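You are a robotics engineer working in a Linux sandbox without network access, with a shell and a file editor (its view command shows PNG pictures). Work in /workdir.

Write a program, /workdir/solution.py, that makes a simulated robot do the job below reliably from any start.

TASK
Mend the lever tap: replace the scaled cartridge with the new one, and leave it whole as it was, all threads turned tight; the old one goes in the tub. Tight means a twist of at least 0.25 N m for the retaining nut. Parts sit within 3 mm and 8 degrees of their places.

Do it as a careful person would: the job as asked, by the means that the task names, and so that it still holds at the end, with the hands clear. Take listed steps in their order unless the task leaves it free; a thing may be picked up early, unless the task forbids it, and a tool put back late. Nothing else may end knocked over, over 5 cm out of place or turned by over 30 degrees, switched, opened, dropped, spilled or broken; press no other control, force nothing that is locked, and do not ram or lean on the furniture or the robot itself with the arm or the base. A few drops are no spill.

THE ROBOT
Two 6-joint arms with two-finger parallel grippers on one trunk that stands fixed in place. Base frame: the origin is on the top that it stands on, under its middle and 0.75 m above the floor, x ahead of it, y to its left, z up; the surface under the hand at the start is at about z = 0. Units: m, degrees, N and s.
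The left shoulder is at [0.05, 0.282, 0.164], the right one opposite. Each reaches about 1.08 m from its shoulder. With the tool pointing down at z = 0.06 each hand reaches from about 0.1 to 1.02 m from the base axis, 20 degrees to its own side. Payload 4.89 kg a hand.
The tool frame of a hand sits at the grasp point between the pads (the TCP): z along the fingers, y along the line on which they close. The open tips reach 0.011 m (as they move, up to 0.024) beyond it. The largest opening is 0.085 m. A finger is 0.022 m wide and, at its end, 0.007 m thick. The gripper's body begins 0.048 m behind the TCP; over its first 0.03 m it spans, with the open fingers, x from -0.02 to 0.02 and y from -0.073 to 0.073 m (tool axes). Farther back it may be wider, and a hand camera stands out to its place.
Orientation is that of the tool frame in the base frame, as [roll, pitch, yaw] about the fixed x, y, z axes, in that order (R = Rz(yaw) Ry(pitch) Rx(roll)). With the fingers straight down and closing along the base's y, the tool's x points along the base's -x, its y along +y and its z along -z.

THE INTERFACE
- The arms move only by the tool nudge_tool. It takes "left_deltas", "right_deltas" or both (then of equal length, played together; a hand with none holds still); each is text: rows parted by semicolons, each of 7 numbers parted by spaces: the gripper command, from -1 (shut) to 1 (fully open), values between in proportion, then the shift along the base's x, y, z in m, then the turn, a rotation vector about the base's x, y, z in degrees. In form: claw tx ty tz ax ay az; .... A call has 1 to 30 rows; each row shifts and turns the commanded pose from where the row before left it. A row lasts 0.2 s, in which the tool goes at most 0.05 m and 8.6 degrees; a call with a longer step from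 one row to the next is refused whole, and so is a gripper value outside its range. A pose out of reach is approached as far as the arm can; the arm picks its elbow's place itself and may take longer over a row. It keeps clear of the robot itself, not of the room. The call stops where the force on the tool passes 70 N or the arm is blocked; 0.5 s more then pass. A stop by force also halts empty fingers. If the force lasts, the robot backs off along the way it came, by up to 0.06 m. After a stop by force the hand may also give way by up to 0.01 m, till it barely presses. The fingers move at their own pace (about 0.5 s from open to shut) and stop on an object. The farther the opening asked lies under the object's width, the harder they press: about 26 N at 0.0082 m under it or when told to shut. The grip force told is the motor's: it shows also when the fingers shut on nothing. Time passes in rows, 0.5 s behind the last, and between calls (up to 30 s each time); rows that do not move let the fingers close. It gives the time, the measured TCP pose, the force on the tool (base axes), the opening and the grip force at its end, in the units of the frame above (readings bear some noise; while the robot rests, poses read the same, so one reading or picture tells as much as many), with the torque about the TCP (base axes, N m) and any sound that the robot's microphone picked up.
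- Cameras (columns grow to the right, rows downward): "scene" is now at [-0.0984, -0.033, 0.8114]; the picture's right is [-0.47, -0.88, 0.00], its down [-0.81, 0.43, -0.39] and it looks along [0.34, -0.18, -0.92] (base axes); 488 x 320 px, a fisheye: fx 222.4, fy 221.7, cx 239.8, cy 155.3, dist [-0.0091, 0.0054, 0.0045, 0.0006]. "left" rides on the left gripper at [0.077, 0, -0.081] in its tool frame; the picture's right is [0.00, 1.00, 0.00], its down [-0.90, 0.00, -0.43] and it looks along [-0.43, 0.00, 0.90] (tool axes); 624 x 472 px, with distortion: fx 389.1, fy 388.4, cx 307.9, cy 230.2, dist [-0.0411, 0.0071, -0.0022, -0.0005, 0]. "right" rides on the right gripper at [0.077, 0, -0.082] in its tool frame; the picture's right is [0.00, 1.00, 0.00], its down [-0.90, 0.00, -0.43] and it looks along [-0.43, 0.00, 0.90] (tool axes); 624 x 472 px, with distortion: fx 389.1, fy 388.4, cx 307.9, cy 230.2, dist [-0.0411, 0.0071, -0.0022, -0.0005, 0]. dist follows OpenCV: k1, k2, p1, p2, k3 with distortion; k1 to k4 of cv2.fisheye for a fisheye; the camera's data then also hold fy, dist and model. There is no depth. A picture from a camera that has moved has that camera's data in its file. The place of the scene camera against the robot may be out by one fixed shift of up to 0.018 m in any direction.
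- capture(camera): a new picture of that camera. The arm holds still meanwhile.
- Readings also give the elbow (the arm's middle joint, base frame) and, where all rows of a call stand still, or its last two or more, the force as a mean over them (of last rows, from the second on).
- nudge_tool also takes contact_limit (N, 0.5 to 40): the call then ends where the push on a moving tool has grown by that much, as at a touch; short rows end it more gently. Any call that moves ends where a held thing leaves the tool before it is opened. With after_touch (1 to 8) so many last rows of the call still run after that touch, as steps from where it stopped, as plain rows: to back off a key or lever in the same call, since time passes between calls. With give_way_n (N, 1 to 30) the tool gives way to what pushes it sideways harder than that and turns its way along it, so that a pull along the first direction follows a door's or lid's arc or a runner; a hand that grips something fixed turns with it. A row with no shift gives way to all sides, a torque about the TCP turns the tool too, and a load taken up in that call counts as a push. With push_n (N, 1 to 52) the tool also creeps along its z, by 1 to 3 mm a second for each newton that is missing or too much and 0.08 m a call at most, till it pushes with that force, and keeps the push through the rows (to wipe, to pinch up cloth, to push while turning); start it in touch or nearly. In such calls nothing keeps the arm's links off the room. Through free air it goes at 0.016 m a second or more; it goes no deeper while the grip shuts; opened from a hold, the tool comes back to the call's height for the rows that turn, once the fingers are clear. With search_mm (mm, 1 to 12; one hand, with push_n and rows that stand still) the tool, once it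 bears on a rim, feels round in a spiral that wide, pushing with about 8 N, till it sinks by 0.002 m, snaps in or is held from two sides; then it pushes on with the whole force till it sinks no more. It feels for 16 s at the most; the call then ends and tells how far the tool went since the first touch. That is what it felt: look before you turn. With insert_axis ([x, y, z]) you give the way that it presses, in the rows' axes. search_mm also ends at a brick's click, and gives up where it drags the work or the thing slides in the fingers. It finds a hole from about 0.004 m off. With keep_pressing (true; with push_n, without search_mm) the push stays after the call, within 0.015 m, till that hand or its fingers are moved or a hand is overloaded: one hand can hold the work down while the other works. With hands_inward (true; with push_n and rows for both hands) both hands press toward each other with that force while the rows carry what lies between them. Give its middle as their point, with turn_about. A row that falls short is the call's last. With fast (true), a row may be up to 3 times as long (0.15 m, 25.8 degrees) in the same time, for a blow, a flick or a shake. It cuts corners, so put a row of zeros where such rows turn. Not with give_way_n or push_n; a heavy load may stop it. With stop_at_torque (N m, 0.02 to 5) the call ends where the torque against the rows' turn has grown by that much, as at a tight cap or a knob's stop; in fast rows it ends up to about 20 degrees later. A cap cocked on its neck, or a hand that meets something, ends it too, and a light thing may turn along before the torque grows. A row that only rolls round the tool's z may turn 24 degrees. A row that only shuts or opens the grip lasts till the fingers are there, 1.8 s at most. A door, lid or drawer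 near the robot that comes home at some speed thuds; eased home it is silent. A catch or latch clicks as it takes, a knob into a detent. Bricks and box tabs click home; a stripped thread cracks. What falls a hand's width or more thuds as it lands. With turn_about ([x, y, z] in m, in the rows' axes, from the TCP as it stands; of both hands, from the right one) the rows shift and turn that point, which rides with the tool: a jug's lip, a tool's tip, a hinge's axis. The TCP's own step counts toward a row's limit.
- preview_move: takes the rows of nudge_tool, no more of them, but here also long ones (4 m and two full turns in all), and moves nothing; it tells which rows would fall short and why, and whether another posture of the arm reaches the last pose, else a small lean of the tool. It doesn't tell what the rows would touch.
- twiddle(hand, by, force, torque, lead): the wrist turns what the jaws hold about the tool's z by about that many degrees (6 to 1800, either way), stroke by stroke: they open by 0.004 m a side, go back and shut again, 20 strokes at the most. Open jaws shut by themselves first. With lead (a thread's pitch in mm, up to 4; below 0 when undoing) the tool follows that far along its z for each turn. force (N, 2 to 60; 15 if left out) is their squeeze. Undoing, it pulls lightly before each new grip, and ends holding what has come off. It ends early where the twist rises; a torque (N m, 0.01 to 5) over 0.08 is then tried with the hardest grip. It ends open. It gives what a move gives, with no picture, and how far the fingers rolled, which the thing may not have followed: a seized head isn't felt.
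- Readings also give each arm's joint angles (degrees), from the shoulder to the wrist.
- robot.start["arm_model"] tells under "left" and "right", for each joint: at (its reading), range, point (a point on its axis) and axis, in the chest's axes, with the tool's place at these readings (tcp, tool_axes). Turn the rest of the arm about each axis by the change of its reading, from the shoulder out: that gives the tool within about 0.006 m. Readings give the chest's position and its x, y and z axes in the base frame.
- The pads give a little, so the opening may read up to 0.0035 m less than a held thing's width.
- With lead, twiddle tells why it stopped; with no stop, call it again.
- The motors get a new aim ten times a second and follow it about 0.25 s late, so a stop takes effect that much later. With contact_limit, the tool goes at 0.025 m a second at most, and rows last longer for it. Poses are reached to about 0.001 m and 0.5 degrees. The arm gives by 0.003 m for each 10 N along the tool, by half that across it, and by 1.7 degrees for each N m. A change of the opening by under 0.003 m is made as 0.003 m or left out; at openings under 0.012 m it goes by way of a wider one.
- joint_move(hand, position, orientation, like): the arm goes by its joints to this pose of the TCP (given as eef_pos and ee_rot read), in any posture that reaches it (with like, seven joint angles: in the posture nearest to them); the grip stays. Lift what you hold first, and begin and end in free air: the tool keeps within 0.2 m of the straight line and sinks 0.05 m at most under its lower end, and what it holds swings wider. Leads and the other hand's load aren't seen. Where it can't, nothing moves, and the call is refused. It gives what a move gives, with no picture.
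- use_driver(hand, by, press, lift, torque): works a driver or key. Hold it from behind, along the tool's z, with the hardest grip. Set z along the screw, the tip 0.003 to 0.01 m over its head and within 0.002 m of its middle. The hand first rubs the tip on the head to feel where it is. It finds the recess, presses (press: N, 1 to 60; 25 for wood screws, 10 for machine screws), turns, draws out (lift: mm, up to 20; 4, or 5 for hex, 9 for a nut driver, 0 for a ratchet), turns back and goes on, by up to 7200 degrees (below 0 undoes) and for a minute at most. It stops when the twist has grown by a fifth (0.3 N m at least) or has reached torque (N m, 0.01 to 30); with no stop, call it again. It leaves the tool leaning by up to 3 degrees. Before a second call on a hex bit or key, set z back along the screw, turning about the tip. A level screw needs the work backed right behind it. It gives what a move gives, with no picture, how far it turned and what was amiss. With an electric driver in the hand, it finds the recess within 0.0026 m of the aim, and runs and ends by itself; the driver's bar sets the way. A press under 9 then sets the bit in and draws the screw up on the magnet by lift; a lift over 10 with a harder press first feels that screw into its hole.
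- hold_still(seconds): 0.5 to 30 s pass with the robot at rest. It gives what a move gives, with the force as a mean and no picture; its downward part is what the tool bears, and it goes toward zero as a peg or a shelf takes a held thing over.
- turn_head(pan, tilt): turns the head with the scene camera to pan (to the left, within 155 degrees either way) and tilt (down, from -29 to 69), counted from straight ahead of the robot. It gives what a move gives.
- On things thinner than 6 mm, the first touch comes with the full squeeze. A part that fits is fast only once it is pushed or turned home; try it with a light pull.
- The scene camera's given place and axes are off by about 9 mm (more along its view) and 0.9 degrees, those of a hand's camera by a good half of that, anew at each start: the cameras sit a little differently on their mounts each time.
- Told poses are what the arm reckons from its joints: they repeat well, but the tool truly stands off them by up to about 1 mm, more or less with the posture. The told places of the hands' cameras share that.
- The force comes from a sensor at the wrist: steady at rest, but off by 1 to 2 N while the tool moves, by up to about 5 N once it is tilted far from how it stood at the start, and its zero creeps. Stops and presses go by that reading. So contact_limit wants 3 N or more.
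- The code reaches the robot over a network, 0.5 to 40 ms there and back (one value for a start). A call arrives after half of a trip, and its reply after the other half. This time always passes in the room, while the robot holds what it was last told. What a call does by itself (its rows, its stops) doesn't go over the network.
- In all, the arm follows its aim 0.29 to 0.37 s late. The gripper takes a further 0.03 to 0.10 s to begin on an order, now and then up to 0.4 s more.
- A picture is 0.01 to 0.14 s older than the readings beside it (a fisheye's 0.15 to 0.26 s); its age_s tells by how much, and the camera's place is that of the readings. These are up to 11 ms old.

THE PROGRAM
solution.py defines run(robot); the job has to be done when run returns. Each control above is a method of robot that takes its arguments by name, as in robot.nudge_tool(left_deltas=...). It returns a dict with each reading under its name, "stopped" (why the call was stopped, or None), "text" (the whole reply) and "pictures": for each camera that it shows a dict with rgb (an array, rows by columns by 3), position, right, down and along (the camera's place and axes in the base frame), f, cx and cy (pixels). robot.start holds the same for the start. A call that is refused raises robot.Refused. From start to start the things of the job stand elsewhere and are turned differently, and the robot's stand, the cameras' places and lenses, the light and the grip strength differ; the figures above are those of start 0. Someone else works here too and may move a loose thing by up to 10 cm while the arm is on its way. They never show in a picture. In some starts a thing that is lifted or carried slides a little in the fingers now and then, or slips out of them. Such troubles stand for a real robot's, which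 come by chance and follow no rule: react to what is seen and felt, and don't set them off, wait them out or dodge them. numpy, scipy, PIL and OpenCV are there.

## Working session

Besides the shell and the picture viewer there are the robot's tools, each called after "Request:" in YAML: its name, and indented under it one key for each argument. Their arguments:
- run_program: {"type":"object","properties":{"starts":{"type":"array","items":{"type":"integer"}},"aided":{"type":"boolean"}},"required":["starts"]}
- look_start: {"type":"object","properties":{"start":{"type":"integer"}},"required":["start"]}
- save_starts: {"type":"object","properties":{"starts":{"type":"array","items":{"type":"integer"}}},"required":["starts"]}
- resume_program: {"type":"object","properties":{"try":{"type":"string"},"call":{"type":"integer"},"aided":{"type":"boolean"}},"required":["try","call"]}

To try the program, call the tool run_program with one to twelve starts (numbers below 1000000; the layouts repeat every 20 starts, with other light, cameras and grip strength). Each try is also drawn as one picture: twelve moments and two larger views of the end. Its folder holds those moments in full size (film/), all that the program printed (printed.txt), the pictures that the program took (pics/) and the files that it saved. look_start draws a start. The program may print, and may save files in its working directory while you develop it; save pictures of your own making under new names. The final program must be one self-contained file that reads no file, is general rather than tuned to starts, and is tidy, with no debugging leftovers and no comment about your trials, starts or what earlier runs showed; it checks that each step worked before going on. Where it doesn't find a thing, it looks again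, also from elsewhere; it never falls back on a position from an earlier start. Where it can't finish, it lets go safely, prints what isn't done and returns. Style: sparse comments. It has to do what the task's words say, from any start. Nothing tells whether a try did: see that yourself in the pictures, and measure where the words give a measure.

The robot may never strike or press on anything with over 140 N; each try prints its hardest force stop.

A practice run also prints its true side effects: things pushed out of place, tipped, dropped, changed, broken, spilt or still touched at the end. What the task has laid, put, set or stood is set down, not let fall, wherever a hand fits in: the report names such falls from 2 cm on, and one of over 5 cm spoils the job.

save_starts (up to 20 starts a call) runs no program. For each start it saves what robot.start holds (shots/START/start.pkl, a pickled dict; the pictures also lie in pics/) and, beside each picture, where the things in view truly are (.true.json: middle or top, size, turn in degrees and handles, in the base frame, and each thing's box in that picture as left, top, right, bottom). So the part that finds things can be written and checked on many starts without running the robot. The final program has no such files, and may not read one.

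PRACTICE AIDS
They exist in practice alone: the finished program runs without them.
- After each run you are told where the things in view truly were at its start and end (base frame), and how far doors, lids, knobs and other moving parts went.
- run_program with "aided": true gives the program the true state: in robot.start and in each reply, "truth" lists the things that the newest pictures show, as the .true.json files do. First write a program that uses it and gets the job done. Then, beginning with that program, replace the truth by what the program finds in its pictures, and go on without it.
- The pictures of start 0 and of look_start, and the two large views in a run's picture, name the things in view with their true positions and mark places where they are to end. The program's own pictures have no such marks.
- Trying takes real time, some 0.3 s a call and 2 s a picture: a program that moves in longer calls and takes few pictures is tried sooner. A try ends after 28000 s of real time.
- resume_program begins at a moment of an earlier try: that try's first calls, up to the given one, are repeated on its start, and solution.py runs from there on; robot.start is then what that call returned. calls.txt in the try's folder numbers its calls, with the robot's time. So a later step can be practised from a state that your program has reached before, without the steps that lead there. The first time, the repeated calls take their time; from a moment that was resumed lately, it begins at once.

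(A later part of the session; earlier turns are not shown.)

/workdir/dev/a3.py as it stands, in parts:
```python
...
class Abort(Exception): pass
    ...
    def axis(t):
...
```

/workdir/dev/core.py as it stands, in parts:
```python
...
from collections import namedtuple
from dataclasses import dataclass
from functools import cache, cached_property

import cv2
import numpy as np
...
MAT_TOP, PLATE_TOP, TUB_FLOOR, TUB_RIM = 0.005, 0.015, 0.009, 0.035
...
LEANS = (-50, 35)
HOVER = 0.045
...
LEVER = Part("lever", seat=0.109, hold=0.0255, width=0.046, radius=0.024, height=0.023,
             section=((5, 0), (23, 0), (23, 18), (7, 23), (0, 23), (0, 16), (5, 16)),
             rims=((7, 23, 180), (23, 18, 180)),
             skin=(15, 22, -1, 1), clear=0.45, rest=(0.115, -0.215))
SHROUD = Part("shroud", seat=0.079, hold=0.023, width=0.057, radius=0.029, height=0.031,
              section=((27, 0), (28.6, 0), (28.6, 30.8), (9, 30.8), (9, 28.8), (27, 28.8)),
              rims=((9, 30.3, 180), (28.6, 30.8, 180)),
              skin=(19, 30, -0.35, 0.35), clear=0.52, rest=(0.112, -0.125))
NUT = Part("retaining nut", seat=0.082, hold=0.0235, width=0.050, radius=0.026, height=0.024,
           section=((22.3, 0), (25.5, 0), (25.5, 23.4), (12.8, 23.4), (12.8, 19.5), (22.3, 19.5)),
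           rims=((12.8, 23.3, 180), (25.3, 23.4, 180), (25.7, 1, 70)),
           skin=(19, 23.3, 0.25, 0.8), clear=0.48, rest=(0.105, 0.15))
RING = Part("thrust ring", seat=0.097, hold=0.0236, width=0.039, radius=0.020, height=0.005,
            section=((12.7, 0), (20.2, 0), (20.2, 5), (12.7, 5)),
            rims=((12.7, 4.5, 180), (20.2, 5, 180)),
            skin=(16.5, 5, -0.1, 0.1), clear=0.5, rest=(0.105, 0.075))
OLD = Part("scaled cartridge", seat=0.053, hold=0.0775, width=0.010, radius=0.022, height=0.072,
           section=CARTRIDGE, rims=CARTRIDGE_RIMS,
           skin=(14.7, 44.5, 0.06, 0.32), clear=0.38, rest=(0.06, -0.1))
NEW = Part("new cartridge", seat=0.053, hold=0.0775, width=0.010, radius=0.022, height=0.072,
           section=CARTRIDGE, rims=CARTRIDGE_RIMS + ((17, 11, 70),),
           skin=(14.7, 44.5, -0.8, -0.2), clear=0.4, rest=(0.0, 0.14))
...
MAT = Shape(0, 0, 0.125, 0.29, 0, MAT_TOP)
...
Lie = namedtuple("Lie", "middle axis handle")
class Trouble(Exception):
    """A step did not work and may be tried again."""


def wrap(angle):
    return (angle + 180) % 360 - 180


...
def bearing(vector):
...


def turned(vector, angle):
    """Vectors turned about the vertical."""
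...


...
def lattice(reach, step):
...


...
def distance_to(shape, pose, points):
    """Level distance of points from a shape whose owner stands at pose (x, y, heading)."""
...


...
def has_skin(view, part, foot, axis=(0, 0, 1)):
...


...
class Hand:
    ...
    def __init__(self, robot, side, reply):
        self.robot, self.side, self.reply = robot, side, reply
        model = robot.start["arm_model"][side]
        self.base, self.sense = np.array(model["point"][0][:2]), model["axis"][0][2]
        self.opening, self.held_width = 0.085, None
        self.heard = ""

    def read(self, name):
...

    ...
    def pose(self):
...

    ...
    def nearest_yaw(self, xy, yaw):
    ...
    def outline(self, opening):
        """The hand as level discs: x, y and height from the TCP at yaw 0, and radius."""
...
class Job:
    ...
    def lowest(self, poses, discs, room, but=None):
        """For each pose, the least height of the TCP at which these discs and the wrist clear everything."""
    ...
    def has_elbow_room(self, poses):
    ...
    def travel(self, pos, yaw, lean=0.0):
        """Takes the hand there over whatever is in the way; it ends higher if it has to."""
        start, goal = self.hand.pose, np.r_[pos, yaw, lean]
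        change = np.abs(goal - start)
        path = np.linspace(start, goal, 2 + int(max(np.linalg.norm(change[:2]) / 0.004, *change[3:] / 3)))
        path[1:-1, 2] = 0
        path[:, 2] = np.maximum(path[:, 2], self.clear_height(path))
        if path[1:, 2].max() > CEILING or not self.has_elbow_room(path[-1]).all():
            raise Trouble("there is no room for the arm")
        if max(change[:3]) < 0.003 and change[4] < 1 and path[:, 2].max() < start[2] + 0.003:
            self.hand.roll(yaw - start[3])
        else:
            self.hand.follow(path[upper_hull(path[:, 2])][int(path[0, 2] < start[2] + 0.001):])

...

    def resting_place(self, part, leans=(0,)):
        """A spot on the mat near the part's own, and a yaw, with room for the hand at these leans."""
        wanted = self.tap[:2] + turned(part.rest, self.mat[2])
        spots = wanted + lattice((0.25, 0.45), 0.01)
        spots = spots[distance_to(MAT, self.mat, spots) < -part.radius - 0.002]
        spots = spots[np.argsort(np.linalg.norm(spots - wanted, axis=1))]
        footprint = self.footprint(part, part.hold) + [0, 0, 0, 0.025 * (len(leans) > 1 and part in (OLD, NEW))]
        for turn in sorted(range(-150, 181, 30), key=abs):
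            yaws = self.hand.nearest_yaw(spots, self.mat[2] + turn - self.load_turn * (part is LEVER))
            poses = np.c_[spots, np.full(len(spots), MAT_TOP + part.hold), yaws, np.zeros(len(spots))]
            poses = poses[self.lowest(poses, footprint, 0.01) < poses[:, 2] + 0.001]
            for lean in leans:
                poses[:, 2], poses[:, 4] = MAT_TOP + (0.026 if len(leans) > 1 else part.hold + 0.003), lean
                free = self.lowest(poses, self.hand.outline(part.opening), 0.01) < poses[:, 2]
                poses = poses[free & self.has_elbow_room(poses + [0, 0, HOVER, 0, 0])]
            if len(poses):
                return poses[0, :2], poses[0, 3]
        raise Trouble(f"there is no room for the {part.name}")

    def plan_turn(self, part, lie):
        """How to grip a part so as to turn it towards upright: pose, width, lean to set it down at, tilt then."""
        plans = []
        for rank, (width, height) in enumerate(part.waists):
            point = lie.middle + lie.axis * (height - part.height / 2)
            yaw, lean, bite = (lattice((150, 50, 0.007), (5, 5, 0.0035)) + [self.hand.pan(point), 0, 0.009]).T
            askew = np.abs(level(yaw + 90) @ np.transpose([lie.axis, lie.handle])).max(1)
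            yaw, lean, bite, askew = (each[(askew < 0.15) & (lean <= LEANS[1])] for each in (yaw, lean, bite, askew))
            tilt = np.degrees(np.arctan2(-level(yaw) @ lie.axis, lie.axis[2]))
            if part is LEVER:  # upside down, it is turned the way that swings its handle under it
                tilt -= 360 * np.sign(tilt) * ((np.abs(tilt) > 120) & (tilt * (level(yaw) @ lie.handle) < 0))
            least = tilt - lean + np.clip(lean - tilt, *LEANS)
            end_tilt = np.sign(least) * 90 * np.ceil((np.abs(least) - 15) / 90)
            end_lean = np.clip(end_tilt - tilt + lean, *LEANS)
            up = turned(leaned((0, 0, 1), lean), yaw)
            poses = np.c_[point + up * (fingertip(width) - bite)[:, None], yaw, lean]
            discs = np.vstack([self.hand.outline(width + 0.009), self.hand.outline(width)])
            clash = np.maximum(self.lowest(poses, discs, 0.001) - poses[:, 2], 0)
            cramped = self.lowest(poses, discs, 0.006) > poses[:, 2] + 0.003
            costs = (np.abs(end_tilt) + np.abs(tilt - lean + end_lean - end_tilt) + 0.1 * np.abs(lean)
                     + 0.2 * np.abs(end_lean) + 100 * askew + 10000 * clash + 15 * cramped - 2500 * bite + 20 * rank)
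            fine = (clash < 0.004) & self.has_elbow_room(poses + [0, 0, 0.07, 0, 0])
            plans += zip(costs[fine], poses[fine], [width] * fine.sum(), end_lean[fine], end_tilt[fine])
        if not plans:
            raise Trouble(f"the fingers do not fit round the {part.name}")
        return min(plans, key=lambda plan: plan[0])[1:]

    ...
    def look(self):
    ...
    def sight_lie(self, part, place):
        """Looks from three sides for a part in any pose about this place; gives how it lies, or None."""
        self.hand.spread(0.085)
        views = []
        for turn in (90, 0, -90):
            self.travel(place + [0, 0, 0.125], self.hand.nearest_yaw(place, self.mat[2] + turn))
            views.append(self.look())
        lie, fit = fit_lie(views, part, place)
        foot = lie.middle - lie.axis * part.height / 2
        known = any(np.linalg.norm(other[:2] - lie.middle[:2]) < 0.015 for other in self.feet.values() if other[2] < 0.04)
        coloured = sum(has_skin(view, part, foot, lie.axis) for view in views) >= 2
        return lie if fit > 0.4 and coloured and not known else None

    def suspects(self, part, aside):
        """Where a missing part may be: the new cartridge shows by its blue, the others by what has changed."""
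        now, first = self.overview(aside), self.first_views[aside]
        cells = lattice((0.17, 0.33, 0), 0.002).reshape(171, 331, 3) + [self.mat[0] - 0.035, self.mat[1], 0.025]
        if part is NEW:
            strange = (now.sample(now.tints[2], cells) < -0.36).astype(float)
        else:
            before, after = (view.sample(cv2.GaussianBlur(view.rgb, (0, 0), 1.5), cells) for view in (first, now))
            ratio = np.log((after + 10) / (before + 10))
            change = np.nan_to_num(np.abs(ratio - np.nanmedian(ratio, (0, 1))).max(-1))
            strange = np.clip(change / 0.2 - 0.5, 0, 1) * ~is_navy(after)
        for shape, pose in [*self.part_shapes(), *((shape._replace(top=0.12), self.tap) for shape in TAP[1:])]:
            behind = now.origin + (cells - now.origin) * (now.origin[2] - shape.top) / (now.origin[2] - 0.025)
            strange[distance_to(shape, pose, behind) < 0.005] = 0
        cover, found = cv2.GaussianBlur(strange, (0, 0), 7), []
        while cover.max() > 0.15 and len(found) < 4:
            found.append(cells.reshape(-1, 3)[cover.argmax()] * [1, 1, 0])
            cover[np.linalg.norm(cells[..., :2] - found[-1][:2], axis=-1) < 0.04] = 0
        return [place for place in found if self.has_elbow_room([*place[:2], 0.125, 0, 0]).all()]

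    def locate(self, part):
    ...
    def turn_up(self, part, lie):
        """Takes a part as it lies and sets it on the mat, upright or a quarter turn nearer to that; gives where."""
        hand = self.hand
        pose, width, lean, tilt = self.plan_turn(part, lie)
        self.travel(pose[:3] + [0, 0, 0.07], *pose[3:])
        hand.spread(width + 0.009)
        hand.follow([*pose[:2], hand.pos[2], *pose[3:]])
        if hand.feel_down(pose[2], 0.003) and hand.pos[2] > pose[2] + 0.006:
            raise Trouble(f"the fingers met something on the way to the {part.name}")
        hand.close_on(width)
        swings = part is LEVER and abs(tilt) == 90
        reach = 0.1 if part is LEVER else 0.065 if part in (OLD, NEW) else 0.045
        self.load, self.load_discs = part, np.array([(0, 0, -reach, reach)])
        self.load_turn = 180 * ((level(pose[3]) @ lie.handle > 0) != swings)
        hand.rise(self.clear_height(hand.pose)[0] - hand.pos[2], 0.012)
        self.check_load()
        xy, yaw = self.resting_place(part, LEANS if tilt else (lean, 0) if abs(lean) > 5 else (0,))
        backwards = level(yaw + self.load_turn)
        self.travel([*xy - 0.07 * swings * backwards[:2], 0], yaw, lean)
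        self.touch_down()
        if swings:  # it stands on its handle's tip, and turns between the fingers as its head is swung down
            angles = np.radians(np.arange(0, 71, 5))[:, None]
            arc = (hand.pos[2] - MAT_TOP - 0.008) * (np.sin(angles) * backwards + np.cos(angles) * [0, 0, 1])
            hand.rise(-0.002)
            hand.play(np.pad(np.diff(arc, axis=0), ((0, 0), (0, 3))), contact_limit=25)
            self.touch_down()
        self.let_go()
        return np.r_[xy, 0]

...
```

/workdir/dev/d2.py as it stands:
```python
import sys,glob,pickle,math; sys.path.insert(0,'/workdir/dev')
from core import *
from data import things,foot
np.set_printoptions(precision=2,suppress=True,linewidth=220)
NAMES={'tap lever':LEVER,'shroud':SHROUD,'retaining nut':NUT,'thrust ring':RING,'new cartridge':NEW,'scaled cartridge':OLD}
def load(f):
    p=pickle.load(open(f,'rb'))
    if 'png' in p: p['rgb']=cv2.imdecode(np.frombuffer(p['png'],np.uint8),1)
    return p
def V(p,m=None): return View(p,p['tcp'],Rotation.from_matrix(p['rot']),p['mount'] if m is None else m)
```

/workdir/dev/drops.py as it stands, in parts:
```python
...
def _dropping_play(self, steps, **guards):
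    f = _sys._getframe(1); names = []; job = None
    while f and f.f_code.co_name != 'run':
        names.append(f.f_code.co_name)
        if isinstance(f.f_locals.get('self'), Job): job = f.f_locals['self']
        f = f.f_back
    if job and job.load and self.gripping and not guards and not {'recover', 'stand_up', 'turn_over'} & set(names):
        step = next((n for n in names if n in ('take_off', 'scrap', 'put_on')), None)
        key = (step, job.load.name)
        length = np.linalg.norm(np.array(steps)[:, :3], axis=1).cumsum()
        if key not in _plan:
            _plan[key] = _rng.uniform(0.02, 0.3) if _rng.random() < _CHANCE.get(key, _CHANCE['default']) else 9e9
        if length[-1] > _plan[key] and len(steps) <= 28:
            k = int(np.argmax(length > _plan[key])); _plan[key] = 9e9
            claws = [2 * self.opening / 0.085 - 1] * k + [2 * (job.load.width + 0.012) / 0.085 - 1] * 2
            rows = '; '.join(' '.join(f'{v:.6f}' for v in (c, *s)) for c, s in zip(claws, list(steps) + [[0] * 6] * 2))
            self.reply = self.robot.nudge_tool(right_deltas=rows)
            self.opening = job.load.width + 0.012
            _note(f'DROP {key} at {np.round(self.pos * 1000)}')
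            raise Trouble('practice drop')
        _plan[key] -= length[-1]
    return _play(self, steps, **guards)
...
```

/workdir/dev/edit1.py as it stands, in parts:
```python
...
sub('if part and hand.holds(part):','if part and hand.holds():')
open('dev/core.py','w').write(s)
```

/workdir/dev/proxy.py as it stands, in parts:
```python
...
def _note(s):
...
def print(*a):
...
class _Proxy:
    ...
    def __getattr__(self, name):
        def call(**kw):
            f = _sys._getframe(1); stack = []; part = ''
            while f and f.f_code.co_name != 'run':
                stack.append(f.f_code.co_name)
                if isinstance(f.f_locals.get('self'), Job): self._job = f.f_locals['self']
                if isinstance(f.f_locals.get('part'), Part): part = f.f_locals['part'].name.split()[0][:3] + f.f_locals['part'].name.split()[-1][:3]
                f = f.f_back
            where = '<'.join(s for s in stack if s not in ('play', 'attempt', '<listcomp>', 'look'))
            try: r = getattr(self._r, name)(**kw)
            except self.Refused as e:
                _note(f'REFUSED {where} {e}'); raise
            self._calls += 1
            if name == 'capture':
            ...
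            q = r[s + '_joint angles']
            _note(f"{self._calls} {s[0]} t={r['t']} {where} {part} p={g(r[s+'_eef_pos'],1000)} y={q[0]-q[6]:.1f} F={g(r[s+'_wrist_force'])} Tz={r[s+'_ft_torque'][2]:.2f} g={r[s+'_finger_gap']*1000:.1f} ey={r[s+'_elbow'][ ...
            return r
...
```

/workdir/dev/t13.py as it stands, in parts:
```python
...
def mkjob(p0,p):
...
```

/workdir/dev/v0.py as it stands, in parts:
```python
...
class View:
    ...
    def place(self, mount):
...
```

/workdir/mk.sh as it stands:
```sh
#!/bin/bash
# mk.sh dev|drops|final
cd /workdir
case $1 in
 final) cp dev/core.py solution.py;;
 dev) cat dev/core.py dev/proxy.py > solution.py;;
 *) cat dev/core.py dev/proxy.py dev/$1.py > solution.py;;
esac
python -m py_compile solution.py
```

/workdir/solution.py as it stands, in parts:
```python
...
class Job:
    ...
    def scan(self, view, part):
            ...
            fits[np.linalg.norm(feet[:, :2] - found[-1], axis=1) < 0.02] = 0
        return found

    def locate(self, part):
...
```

```bash
cd /workdir/dev && python - <<'EOF'
from d2 import *
for f in ['132/046','134/014','141/017']:
    s,n=f.split('/')
    p=load(glob.glob(f'/workdir/runs/019_start{s}/{n}_*.pkl')[0])
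    for k in p['truth']:
        if k['tilt']: print(k)
EOF
cat >> proxy.py <<'EOF'
_fit_lie = fit_lie
def fit_lie(views, part, place):
    t = _time.process_time()
    lie, fit = _fit_lie(views, part, place)
    foot = lie.middle - lie.axis * part.height / 2
    _note(f'    fit_lie {part.name} at {np.round(place * 1000)} -> {np.round(lie.middle * 1000, 1)} tilt {math.degrees(math.acos(np.clip(lie.axis[2], -1, 1))):.0f} way {bearing(lie.axis):.0f} handle {np.round(lie.handle, 2)} fit {fit:.2f} skin {[int(has_skin(v, part, foot, lie.axis)) for v in views]} cpu {_time.process_time() - t:.1f}')
    return lie, fit
_plan_turn = Job.plan_turn
def _plan_logged(self, part, lie):
    r = _plan_turn(self, part, lie)
    _note(f'    plan_turn {np.round(r[0] * [1000, 1000, 1000, 1, 1], 1)} width {r[1]} end lean {r[2]:.0f} end tilt {r[3]:.0f}')
    return r
Job.plan_turn = _plan_logged
_suspects = Job.suspects
def _suspects_logged(self, part, aside):
    r = _suspects(self, part, aside)
    _note(f'    suspects {part.name} {[np.round(x[:2] * 1000).tolist() for x in r]}')
    return r
Job.suspects = _suspects_logged
EOF
python - <<'EOF'
s=open('/workdir/dev/drops.py').read()
s=s.replace("self.gripping","self.held_width").replace("{'recover', 'stand_up', 'turn_over'}","{'recover', 'turn_up'}")
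s=s.replace("            self.opening = job.load.width + 0.012\n","            self.opening, self.held_width = job.load.width + 0.012, None\n")
open('/workdir/dev/drops.py','w').write(s)
s=open('/workdir/dev/proxy.py').read()
s=s.replace("if s not in ('play', 'attempt', '<listcomp>', 'look')","if s not in ('play', 'attempt', '<listcomp>', '<genexpr>', 'look', '_dropping_play', '_suspects_logged')")
s=s.replace("y={q[0]-q[6]:.1f} F=","y={q[0]-q[6]:.1f} l={self._job.hand.pose[4]:.0f} F=")
open('/workdir/dev/proxy.py','w').write(s)
EOF
grep -n "l={self" proxy.py | head -3
```

```text
{'name': 'scaled cartridge', 'centre': [0.239, -0.073, 0.045], 'size': [0.035, 0.039, 0.072], 'yaw': -65.0, 'tilt': 30, 'foot_top_z': [0.002, 0.088]}
43:            _note(f"{self._calls} {s[0]} t={r['t']} {where} {part} p={g(r[s+'_eef_pos'],1000)} y={q[0]-q[6]:.1f} l={self._job.hand.pose[4]:.0f} F={g(r[s+'_wrist_force'])} Tz={r[s+'_ft_torque'][2]:.2f} g={r[s+'_finger_gap']*1000:.1f} ey={r[s+'_elbow'][1]*1000:.0f} {('STOP ' + r['stopped'][:40]) if r['stopped'] else ''} {extra or ''}")Traceback (most recent call last):
  File "<stdin>", line 6, in <module>
KeyError: 'tilt'
```

```bash
cd /workdir/dev && python - <<'EOF'
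from d2 import *
for f in ['132/046','134/014','141/017']:
    s,n=f.split('/')
    p=load(glob.glob(f'/workdir/runs/019_start{s}/{n}_*.pkl')[0])
    for k in p['truth']:
        if k.get('tilt',1): print(k)
s=open('/workdir/dev/proxy.py').read()
s=s.replace("l={self._job.hand.pose[4]:.0f}","l={math.degrees(math.acos(min(1, -Rotation.from_euler('xyz', r[s+'_ee_rot'], degrees=True).apply([0, 0, 1])[2]))):.0f}")
open('/workdir/dev/proxy.py','w').write(s)
EOF
cat > t14.py <<'EOF'
from t13 import *
import time
for s in (127,132,137):
    p0=load(glob.glob(f'/workdir/runs/019_start{s}/010_*')[0])
    j,v0=mkjob(p0,p0)
    j.feet={part: np.r_[j.tap[:2], part.seat] for part in (LEVER, SHROUD, NUT, RING, OLD)}
    j.headings[LEVER]=0
    j.first_views[0.0]=v0; j.overview=lambda a:v0
    j.feet[NEW]=j.suspects(NEW,0.0)[0]+[0,0,MAT_TOP]
    print(s,j.tap,j.feet[NEW]-np.r_[j.tap[:2],0])
    for part in (LEVER,SHROUD,NUT,RING):
        del j.feet[part]; j.load=part; j.load_turn=0
        t=time.time(); xy,yaw=j.resting_place(part); t=time.time()-t
        try: b=j.resting_place(part,LEANS); b=(b[0]-j.tap[:2],b[1])
        except Trouble as e: b=e
        print(' ',part.name,xy-j.tap[:2],round(yaw),f'{t:.1f}s', 'leans:',b)
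        j.feet[part]=np.r_[xy,MAT_TOP]; j.headings[part]=yaw
    del j.feet[OLD]; j.load=OLD
    for leans in ((0,),LEANS):
        try: b=j.resting_place(OLD,leans); b=(b[0]-j.tap[:2],b[1])
        except Trouble as e: b=e
        print('  old',leans,b)
    j.load=None
    for part,mid,axis,handle in ((SHROUD,(0.06,-0.07,0.02),(0,0,-1),(0,0,0)),(SHROUD,(0.09,0.0,0.034),(0.6,0.8,0),(0,0,0)),(OLD,(0.0,0.09,0.023),(1,0,0),(0,0,0)),(OLD,(0.0,0.2,0.023),(0,1,0),(0,0,0)),(LEVER,(0.0,0.2,0.02),(0,0.2,-0.98),(0,0.98,0.2)),(RING,(0.05,0.075,0.016),(0,0.5,0.866),(0,0,0))):
        lie=Lie(np.r_[j.tap[:2],0]+mid,np.array(axis,float),np.array(handle,float))
        keep=j.feet.pop(part,None)
        t=time.time()
        try: r=j.plan_turn(part,lie); print('  ',part.name,mid,axis,'->',(r[0]-np.r_[j.tap[:2],0,0,0])*[1000,1000,1000,1,1],r[1:],f'{time.time()-t:.1f}s')
        except Trouble as e: print('  ',part.name,e)
        if keep is not None: j.feet[part]=keep
EOF
python t14.py
```

```text
{'name': 'scaled cartridge', 'centre': [0.239, -0.073, 0.045], 'size': [0.035, 0.039, 0.072], 'yaw': -65.0, 'tilt': 30, 'foot_top_z': [0.002, 0.088]}
{'name': 'scrap tray', 'top': [0.22, -0.147, 0.009], 'size': [0.114, 0.084], 'yaw': -91.0}
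{'name': 'blue cold water paddle', 'centre': [0.45, 0.348, 0.2], 'handles': [[0.433, 0.348, 0.198]], 'moves': 'turns', 'axis': [-0.04, -1.0, 0.0], 'pivot': [0.48, 0.346, 0.208], 'now': -0.0, 'shut_open': [0.0, 20.0]}
{'name': 'grey and yellow cloth', 'centre': [0.573, 0.123, 0.011], 'corners': [[0.65, 0.052, 0.011], [0.668, 0.188, 0.009], [0.442, 0.195, 0.003], [0.488, 0.045, 0.016]], 'top_z': 0.028, 'own_corners': [[0.491, 0.19, 0.003], [0.442, 0.195, 0.003], [0.55, 0.228, 0.003], [0.482, 0.155, 0.008]], 'lies_open': 0.32}
{'name': 'tap lever', 'centre': [0.289, -0.089, 0.021], 'size': [0.046, 0.107, 0.03], 'yaw': 35.0, 'tilt': 168, 'foot_top_z': [-0.005, 0.048]}
{'name': 'scrap tray', 'top': [0.219, -0.149, 0.009], 'size': [0.114, 0.084], 'yaw': -92.0}
{'name': 'blue cold water paddle', 'centre': [0.45, 0.348, 0.2], 'handles': [[0.433, 0.348, 0.198]], 'moves': 'turns', 'axis': [-0.04, -1.0, 0.0], 'pivot': [0.48, 0.346, 0.208], 'now': -0.0, 'shut_open': [0.0, 20.0]}
{'name': 'grey and yellow cloth', 'centre': [0.573, 0.123, 0.011], 'corners': [[0.65, 0.052, 0.011], [0.668, 0.188, 0.009], [0.442, 0.195, 0.003], [0.488, 0.045, 0.016]], 'top_z': 0.028, 'own_corners': [[0.491, 0.19, 0.003], [0.442, 0.195, 0.003], [0.55, 0.228, 0.003], [0.482, 0.155, 0.008]], 'lies_open': 0.32}
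{'name': 'shroud', 'centre': [0.351, -0.071, 0.034], 'size': [0.057, 0.057, 0.03], 'yaw': -123.0, 'tilt': 90, 'foot_top_z': [0.006, 0.063]}
{'name': 'scrap tray', 'top': [0.22, -0.145, 0.009], 'size': [0.114, 0.084], 'yaw': -90.0}
{'name': 'blue cold water paddle', 'centre': [0.45, 0.348, 0.2], 'handles': [[0.433, 0.348, 0.198]], 'moves': 'turns', 'axis': [-0.04, -1.0, 0.0], 'pivot': [0.48, 0.346, 0.208], 'now': -0.0, 'shut_open': [0.0, 20.0]}
{'name': 'grey and yellow cloth', 'centre': [0.573, 0.123, 0.011], 'corners': [[0.65, 0.052, 0.011], [0.668, 0.188, 0.009], [0.442, 0.195, 0.003], [0.488, 0.045, 0.016]], 'top_z': 0.028, 'own_corners': [[0.491, 0.19, 0.003], [0.442, 0.195, 0.003], [0.55, 0.228, 0.003], [0.482, 0.155, 0.008]], 'lies_open': 0.32}
127 [ 0.21  0.02 -0.44] [-0.08  0.14  0.01]
  lever [ 0.11 -0.22] 0 0.0s leans: (array([0.03, 0.12]), np.float64(-60.41931093250921))
  shroud [ 0.11 -0.13] 0 0.0s leans: (array([0.03, 0.12]), np.float64(-60.41931093250921))
  retaining nut [0.11 0.15] 0 0.0s leans: (array([0.04, 0.13]), np.float64(-60.41931093250922))
  thrust ring [0.11 0.07] 0 0.0s leans: (array([-0.07,  0.23]), np.float64(-0.41931093250920526))
  old (0,) (array([ 0.05, -0.11]), np.float64(-0.41931093250920526))
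  old (-50, 35) (array([-0.07,  0.23]), np.float64(-0.41931093250920526))
   shroud (0.06, -0.07, 0.02) (0, 0, -1) -> [ 61.76 -75.74  32.87 107.03  25.  ] (0.057, np.float64(-50.0), np.float64(90.0)) 0.8s
   shroud (0.09, 0.0, 0.034) (0.6, 0.8, 0) -> [90.    0.   37.7  50.85  0.  ] (0.057, np.float64(0.0), np.float64(-90.0)) 0.0s
   scaled cartridge (0.0, 0.09, 0.023) (1, 0, 0) -> [ 29.38  89.86  30.25 177.71  25.  ] (0.01, np.float64(-50.0), np.float64(0.0)) 0.2s
   scaled cartridge (0.0, 0.2, 0.023) (0, 1, 0) -> [ -0.47 193.93  31.5  -85.45  35.  ] (0.035, np.float64(-50.0), np.float64(-0.0)) 0.1s
   lever (0.0, 0.2, 0.02) (0, 0.2, -0.98) -> [  0.   198.43  28.9   90.01  10.  ] (0.046, np.float64(-1.5346205465840796), np.float64(180.0)) 0.0s
   thrust ring (0.05, 0.075, 0.016) (0, 0.5, 0.866) -> [ 50.04  82.08  35.45 -90.3   20.  ] (0.039, np.float64(-10.000391999276317), np.float64(-0.0)) 0.1s
132 [ 0.26  0.02 -0.09] [-0.06  0.1   0.01]
  lever [ 0.12 -0.21] 0 0.0s leans: (array([0.01, 0.19]), np.float64(-29.986828450235464))
  shroud [ 0.11 -0.12] 0 0.0s leans: (array([0. , 0.2]), np.float64(-29.986828450235464))
  retaining nut [0.1  0.15] 0 0.0s leans: (array([-0.01,  0.19]), np.float64(-29.986828450235464))
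  thrust ring [0.1  0.08] 0 0.0s leans: (array([-0.08,  0.21]), np.float64(0.01317154976453594))
  old (0,) (array([ 0.05, -0.11]), np.float64(0.01317154976455015))
  old (-50, 35) (array([0.  , 0.18]), np.float64(-29.986828450235464))
   shroud (0.06, -0.07, 0.02) (0, 0, -1) -> [ 61.82 -75.72  32.87 107.61  25.  ] (0.057, np.float64(-50.0), np.float64(90.0)) 0.8s
   shroud (0.09, 0.0, 0.034) (0.6, 0.8, 0) -> [90.    0.   37.7  51.84  0.  ] (0.057, np.float64(0.0), np.float64(-90.0)) 0.0s
   scaled cartridge (0.0, 0.09, 0.023) (1, 0, 0) -> [  1.33  91.55  38.99   6.65 -40.  ] (0.035, np.float64(35.0), np.float64(-0.0)) 0.2s
   scaled cartridge (0.0, 0.2, 0.023) (0, 1, 0) -> [ -0.08 195.95  29.67  90.58 -50.  ] (0.035, np.float64(35.0), np.float64(0.0)) 0.1s
   lever (0.0, 0.2, 0.02) (0, 0.2, -0.98) -> [  0.03 198.43  28.9  -88.91 -10.  ] (0.046, np.float64(1.5325712804839213), np.float64(-180.0)) 0.1s
   thrust ring (0.05, 0.075, 0.016) (0, 0.5, 0.866) -> [ 50.81  85.32  33.93 -94.47  30.  ] (0.039, np.float64(0.07463938240200463), np.float64(-0.0)) 0.1s
137 [0.21 0.07 0.27] [-0.02  0.18  0.01]
  lever [ 0.12 -0.21] 0 0.0s leans: (array([ 0.08, -0.22]), np.float64(-89.69692629411753))
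  shroud [ 0.11 -0.12] 0 0.0s leans: there is no room for the shroud
  retaining nut [0.1  0.15] 0 0.0s leans: (array([0.07, 0.14]), np.float64(-89.6969262941175))
  thrust ring [0.1  0.08] 0 0.0s leans: there is no room for the thrust ring
  old (0,) (array([ 0.05, -0.11]), np.float64(0.3030737058824968))
  old (-50, 35) there is no room for the scaled cartridge
   shroud (0.06, -0.07, 0.02) (0, 0, -1) -> [ 61.74 -75.74  32.87 106.84  25.  ] (0.057, np.float64(-50.0), np.float64(90.0)) 0.8s
   shroud (0.09, 0.0, 0.034) (0.6, 0.8, 0) -> [90.    0.   37.7  54.68  0.  ] (0.057, np.float64(0.0), np.float64(-90.0)) 0.0s
   scaled cartridge (0.0, 0.09, 0.023) (1, 0, 0) -> [ 29.38  90.02  30.25 180.34  25.  ] (0.01, np.float64(-50.0), np.float64(0.0)) 0.2s
   scaled cartridge (0.0, 0.2, 0.023) (0, 1, 0) -> [  0.   226.    31.    87.61   0.  ] (0.01, np.float64(0.0), np.float64(-90.0)) 0.1s
   lever the fingers do not fit round the lever
   thrust ring (0.05, 0.075, 0.016) (0, 0.5, 0.866) -> [ 50.37  83.74  34.76  87.58 -25.  ] (0.039, np.float64(4.978591323395875), np.float64(-0.0)) 0.1s
```

```bash
cd /workdir && python - <<'EOF'
s=open('dev/core.py').read()
old=s[s.index('    def resting_place(self'):s.index('    def plan_turn(self')]
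new='''    def resting_place(self, part, lean=0.0, next_leans=()):
        """A spot on the mat near the part's own and a yaw, with room for the hand at this lean and, if may be, the next."""
        wanted = self.tap[:2] + turned(part.rest, self.mat[2])
        spots = wanted + lattice((0.25, 0.45), 0.01)
        spots = spots[distance_to(MAT, self.mat, spots) < -part.radius - 0.002]
        spots = spots[np.argsort(np.linalg.norm(spots - wanted, axis=1))]
        footprint = self.footprint(part, part.hold) + [0, 0, 0, 0.025 * (bool(next_leans) and part in (OLD, NEW))]
        z = MAT_TOP + (0.026 if next_leans else min(part.hold + 0.003, 0.045) if lean else part.hold + 0.003)
        for leans, turn in product(({0, lean, *next_leans}, {0, lean}), sorted(range(-150, 181, 30), key=abs)):
            yaws = self.hand.nearest_yaw(spots, self.mat[2] + turn - self.load_turn * (part is LEVER))
            poses = np.c_[spots, np.full(len(spots), z), yaws, np.zeros(len(spots))]
            poses = poses[self.lowest(poses, footprint, 0.01) < MAT_TOP + part.hold + 0.001]
            for poses[:, 4] in leans:
                free = self.lowest(poses, self.hand.outline(part.opening), 0.01) < z
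                poses = poses[free & self.has_elbow_room(poses + [0, 0, HOVER, 0, 0])]
            if len(poses):
                return poses[0, :2], poses[0, 3]
        raise Trouble(f"there is no room for the {part.name}")

'''
new=new.replace('''            for poses[:, 4] in leans:
''','''            for each in leans:
                poses[:, 4] = each
''')
s=s.replace(old,new)
s=s.replace("from functools import cache, cached_property\n","from functools import cache, cached_property\nfrom itertools import product\n")
s=s.replace("self.resting_place(part, LEANS if tilt else (lean, 0) if abs(lean) > 5 else (0,))","self.resting_place(part, lean, LEANS if tilt else ())")
s=s.replace("np.ceil((np.abs(least) - 15) / 90)","np.ceil((np.abs(least) - 20) / 90)")
open('dev/core.py','w').write(s)
t=open('dev/t14.py').read()
t=t.replace("j.resting_place(part,LEANS)","j.resting_place(part,-50,LEANS)").replace("for leans in ((0,),LEANS):","for leans in ((0,),(35,),(-50,),(35,LEANS)):").replace("j.resting_place(OLD,leans)","j.resting_place(OLD,*leans)")
open('dev/t14.py','w').write(t)
EOF
cd dev && python t14.py 2>&1 | sed 's/np.float64//g'
```

```text
127 [ 0.21  0.02 -0.44] [-0.08  0.14  0.01]
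  lever [ 0.11 -0.22] 0 0.0s leans: (array([0.03, 0.12]), (-60.41931093250921))
  shroud [ 0.11 -0.13] 0 0.0s leans: (array([0.03, 0.12]), (-60.41931093250921))
  retaining nut [0.11 0.15] 0 0.0s leans: (array([0.04, 0.13]), (-60.41931093250922))
  thrust ring [0.11 0.07] 0 0.0s leans: (array([-0.07,  0.23]), (-0.41931093250920526))
  old (0,) (array([ 0.05, -0.11]), (-0.41931093250920526))
  old (35,) (array([ 0.05, -0.11]), (-0.41931093250920526))
  old (-50,) (array([-0.07,  0.22]), (-0.41931093250920526))
  old (35, (-50, 35)) (array([-0.07,  0.23]), (-0.41931093250920526))
   shroud (0.06, -0.07, 0.02) (0, 0, -1) -> [ 61.76 -75.74  32.87 107.03  25.  ] (0.057, (-50.0), (90.0)) 0.9s
   shroud (0.09, 0.0, 0.034) (0.6, 0.8, 0) -> [90.    0.   37.7  50.85  0.  ] (0.057, (0.0), (-90.0)) 0.0s
   scaled cartridge (0.0, 0.09, 0.023) (1, 0, 0) -> [ 29.93  89.84  33.81 177.71  20.  ] (0.01, (-50.0), (0.0)) 0.2s
   scaled cartridge (0.0, 0.2, 0.023) (0, 1, 0) -> [ -0.47 193.93  31.5  -85.45  35.  ] (0.035, (-50.0), (-0.0)) 0.1s
   lever (0.0, 0.2, 0.02) (0, 0.2, -0.98) -> [  0.   192.81  30.27  90.01  35.  ] (0.046, (-50.0), (90.0)) 0.0s
   thrust ring (0.05, 0.075, 0.016) (0, 0.5, 0.866) -> [ 50.04  82.08  35.45 -90.3   20.  ] (0.039, (-10.000391999276317), (-0.0)) 0.1s
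132 [ 0.26  0.02 -0.09] [-0.06  0.1   0.01]
  lever [ 0.12 -0.21] 0 0.0s leans: (array([0.01, 0.19]), (-29.986828450235464))
  shroud [ 0.11 -0.12] 0 0.0s leans: (array([0. , 0.2]), (-29.986828450235464))
  retaining nut [0.1  0.15] 0 0.0s leans: (array([-0.01,  0.19]), (-29.986828450235464))
  thrust ring [0.1  0.08] 0 0.0s leans: (array([-0.08,  0.21]), (0.01317154976453594))
  old (0,) (array([ 0.05, -0.11]), (0.01317154976455015))
  old (35,) (array([ 0.05, -0.11]), (0.01317154976455015))
  old (-50,) (array([-0.07,  0.19]), (0.01317154976453594))
  old (35, (-50, 35)) (array([0.  , 0.18]), (-29.986828450235464))
   shroud (0.06, -0.07, 0.02) (0, 0, -1) -> [ 61.82 -75.72  32.87 107.61  25.  ] (0.057, (-50.0), (90.0)) 0.9s
   shroud (0.09, 0.0, 0.034) (0.6, 0.8, 0) -> [90.    0.   37.7  51.84  0.  ] (0.057, (0.0), (-90.0)) 0.0s
   scaled cartridge (0.0, 0.09, 0.023) (1, 0, 0) -> [ 32.59  89.82  32.42  -1.58 -35.  ] (0.01, (35.0), (-0.0)) 0.2s
   scaled cartridge (0.0, 0.2, 0.023) (0, 1, 0) -> [ -0.08 195.95  29.67  90.58 -50.  ] (0.035, (35.0), (0.0)) 0.1s
   lever (0.0, 0.2, 0.02) (0, 0.2, -0.98) -> [  0.76 192.85  30.27  96.09  35.  ] (0.046, (-50.0), (90.0)) 0.1s
   thrust ring (0.05, 0.075, 0.016) (0, 0.5, 0.866) -> [ 50.81  85.32  33.93 -94.47  30.  ] (0.039, (0.07463938240200463), (-0.0)) 0.2s
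137 [0.21 0.07 0.27] [-0.02  0.18  0.01]
  lever [ 0.12 -0.21] 0 0.0s leans: (array([ 0.08, -0.22]), (-89.69692629411753))
  shroud [ 0.11 -0.12] 0 0.0s leans: (array([0.07, 0.15]), (-89.69692629411753))
  retaining nut [0.1  0.15] 0 0.0s leans: (array([0.07, 0.14]), (-89.6969262941175))
  thrust ring [0.1  0.08] 0 0.0s leans: (array([0.01, 0.14]), (-59.69692629411751))
  old (0,) (array([ 0.05, -0.11]), (0.3030737058824968))
  old (35,) (array([ 0.05, -0.11]), (0.3030737058824968))
  old (-50,) (array([ 0.05, -0.16]), (-59.6969262941175))
  old (35, (-50, 35)) there is no room for the scaled cartridge
   shroud (0.06, -0.07, 0.02) (0, 0, -1) -> [ 61.65 -73.27  30.05 116.84  20.  ] (0.057, (-50.0), (90.0)) 0.8s
   shroud (0.09, 0.0, 0.034) (0.6, 0.8, 0) -> [90.    0.   37.7  54.68  0.  ] (0.057, (0.0), (-90.0)) 0.0s
   scaled cartridge (0.0, 0.09, 0.023) (1, 0, 0) -> [ 29.93  90.02  33.81 180.34  20.  ] (0.01, (-50.0), (0.0)) 0.2s
   scaled cartridge (0.0, 0.2, 0.023) (0, 1, 0) -> [  0.   226.    31.    87.61   0.  ] (0.01, (0.0), (-90.0)) 0.1s
   lever the fingers do not fit round the lever
   thrust ring (0.05, 0.075, 0.016) (0, 0.5, 0.866) -> [ 50.37  83.74  34.76  87.58 -25.  ] (0.039, (4.978591323395875), (-0.0)) 0.1s
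```

```bash
cd /workdir && python - <<'EOF'
s=open('dev/core.py').read()
s=s.replace('''    """A step did not work and may be tried again."""
''','''    """A step did not work and may be tried again."""


class NoRoom(Trouble):
    """A move was not begun, because the arm would meet something."""
''')
s=s.replace('raise Trouble("there is no room for the arm")','raise NoRoom("there is no room for the arm")')
s=s.replace('''            self.travel(place + [0, 0, 0.125], self.hand.nearest_yaw(place, self.mat[2] + turn))
            views.append(self.look())
        lie, fit''','''            with suppress(NoRoom):
                self.travel(place + [0, 0, 0.125], self.hand.nearest_yaw(place, self.mat[2] + turn))
                views.append(self.look())
        if len(views) < 2:
            return None
        lie, fit''')
s=s.replace("from dataclasses import dataclass\n","from contextlib import suppress\nfrom dataclasses import dataclass\n")
s=s.replace("        return [place for place in found if self.has_elbow_room([*place[:2], 0.125, 0, 0]).all()]\n","        return found\n")
open('dev/core.py','w').write(s)
EOF
./mk.sh drops && echo ok
```

```text
ok
```

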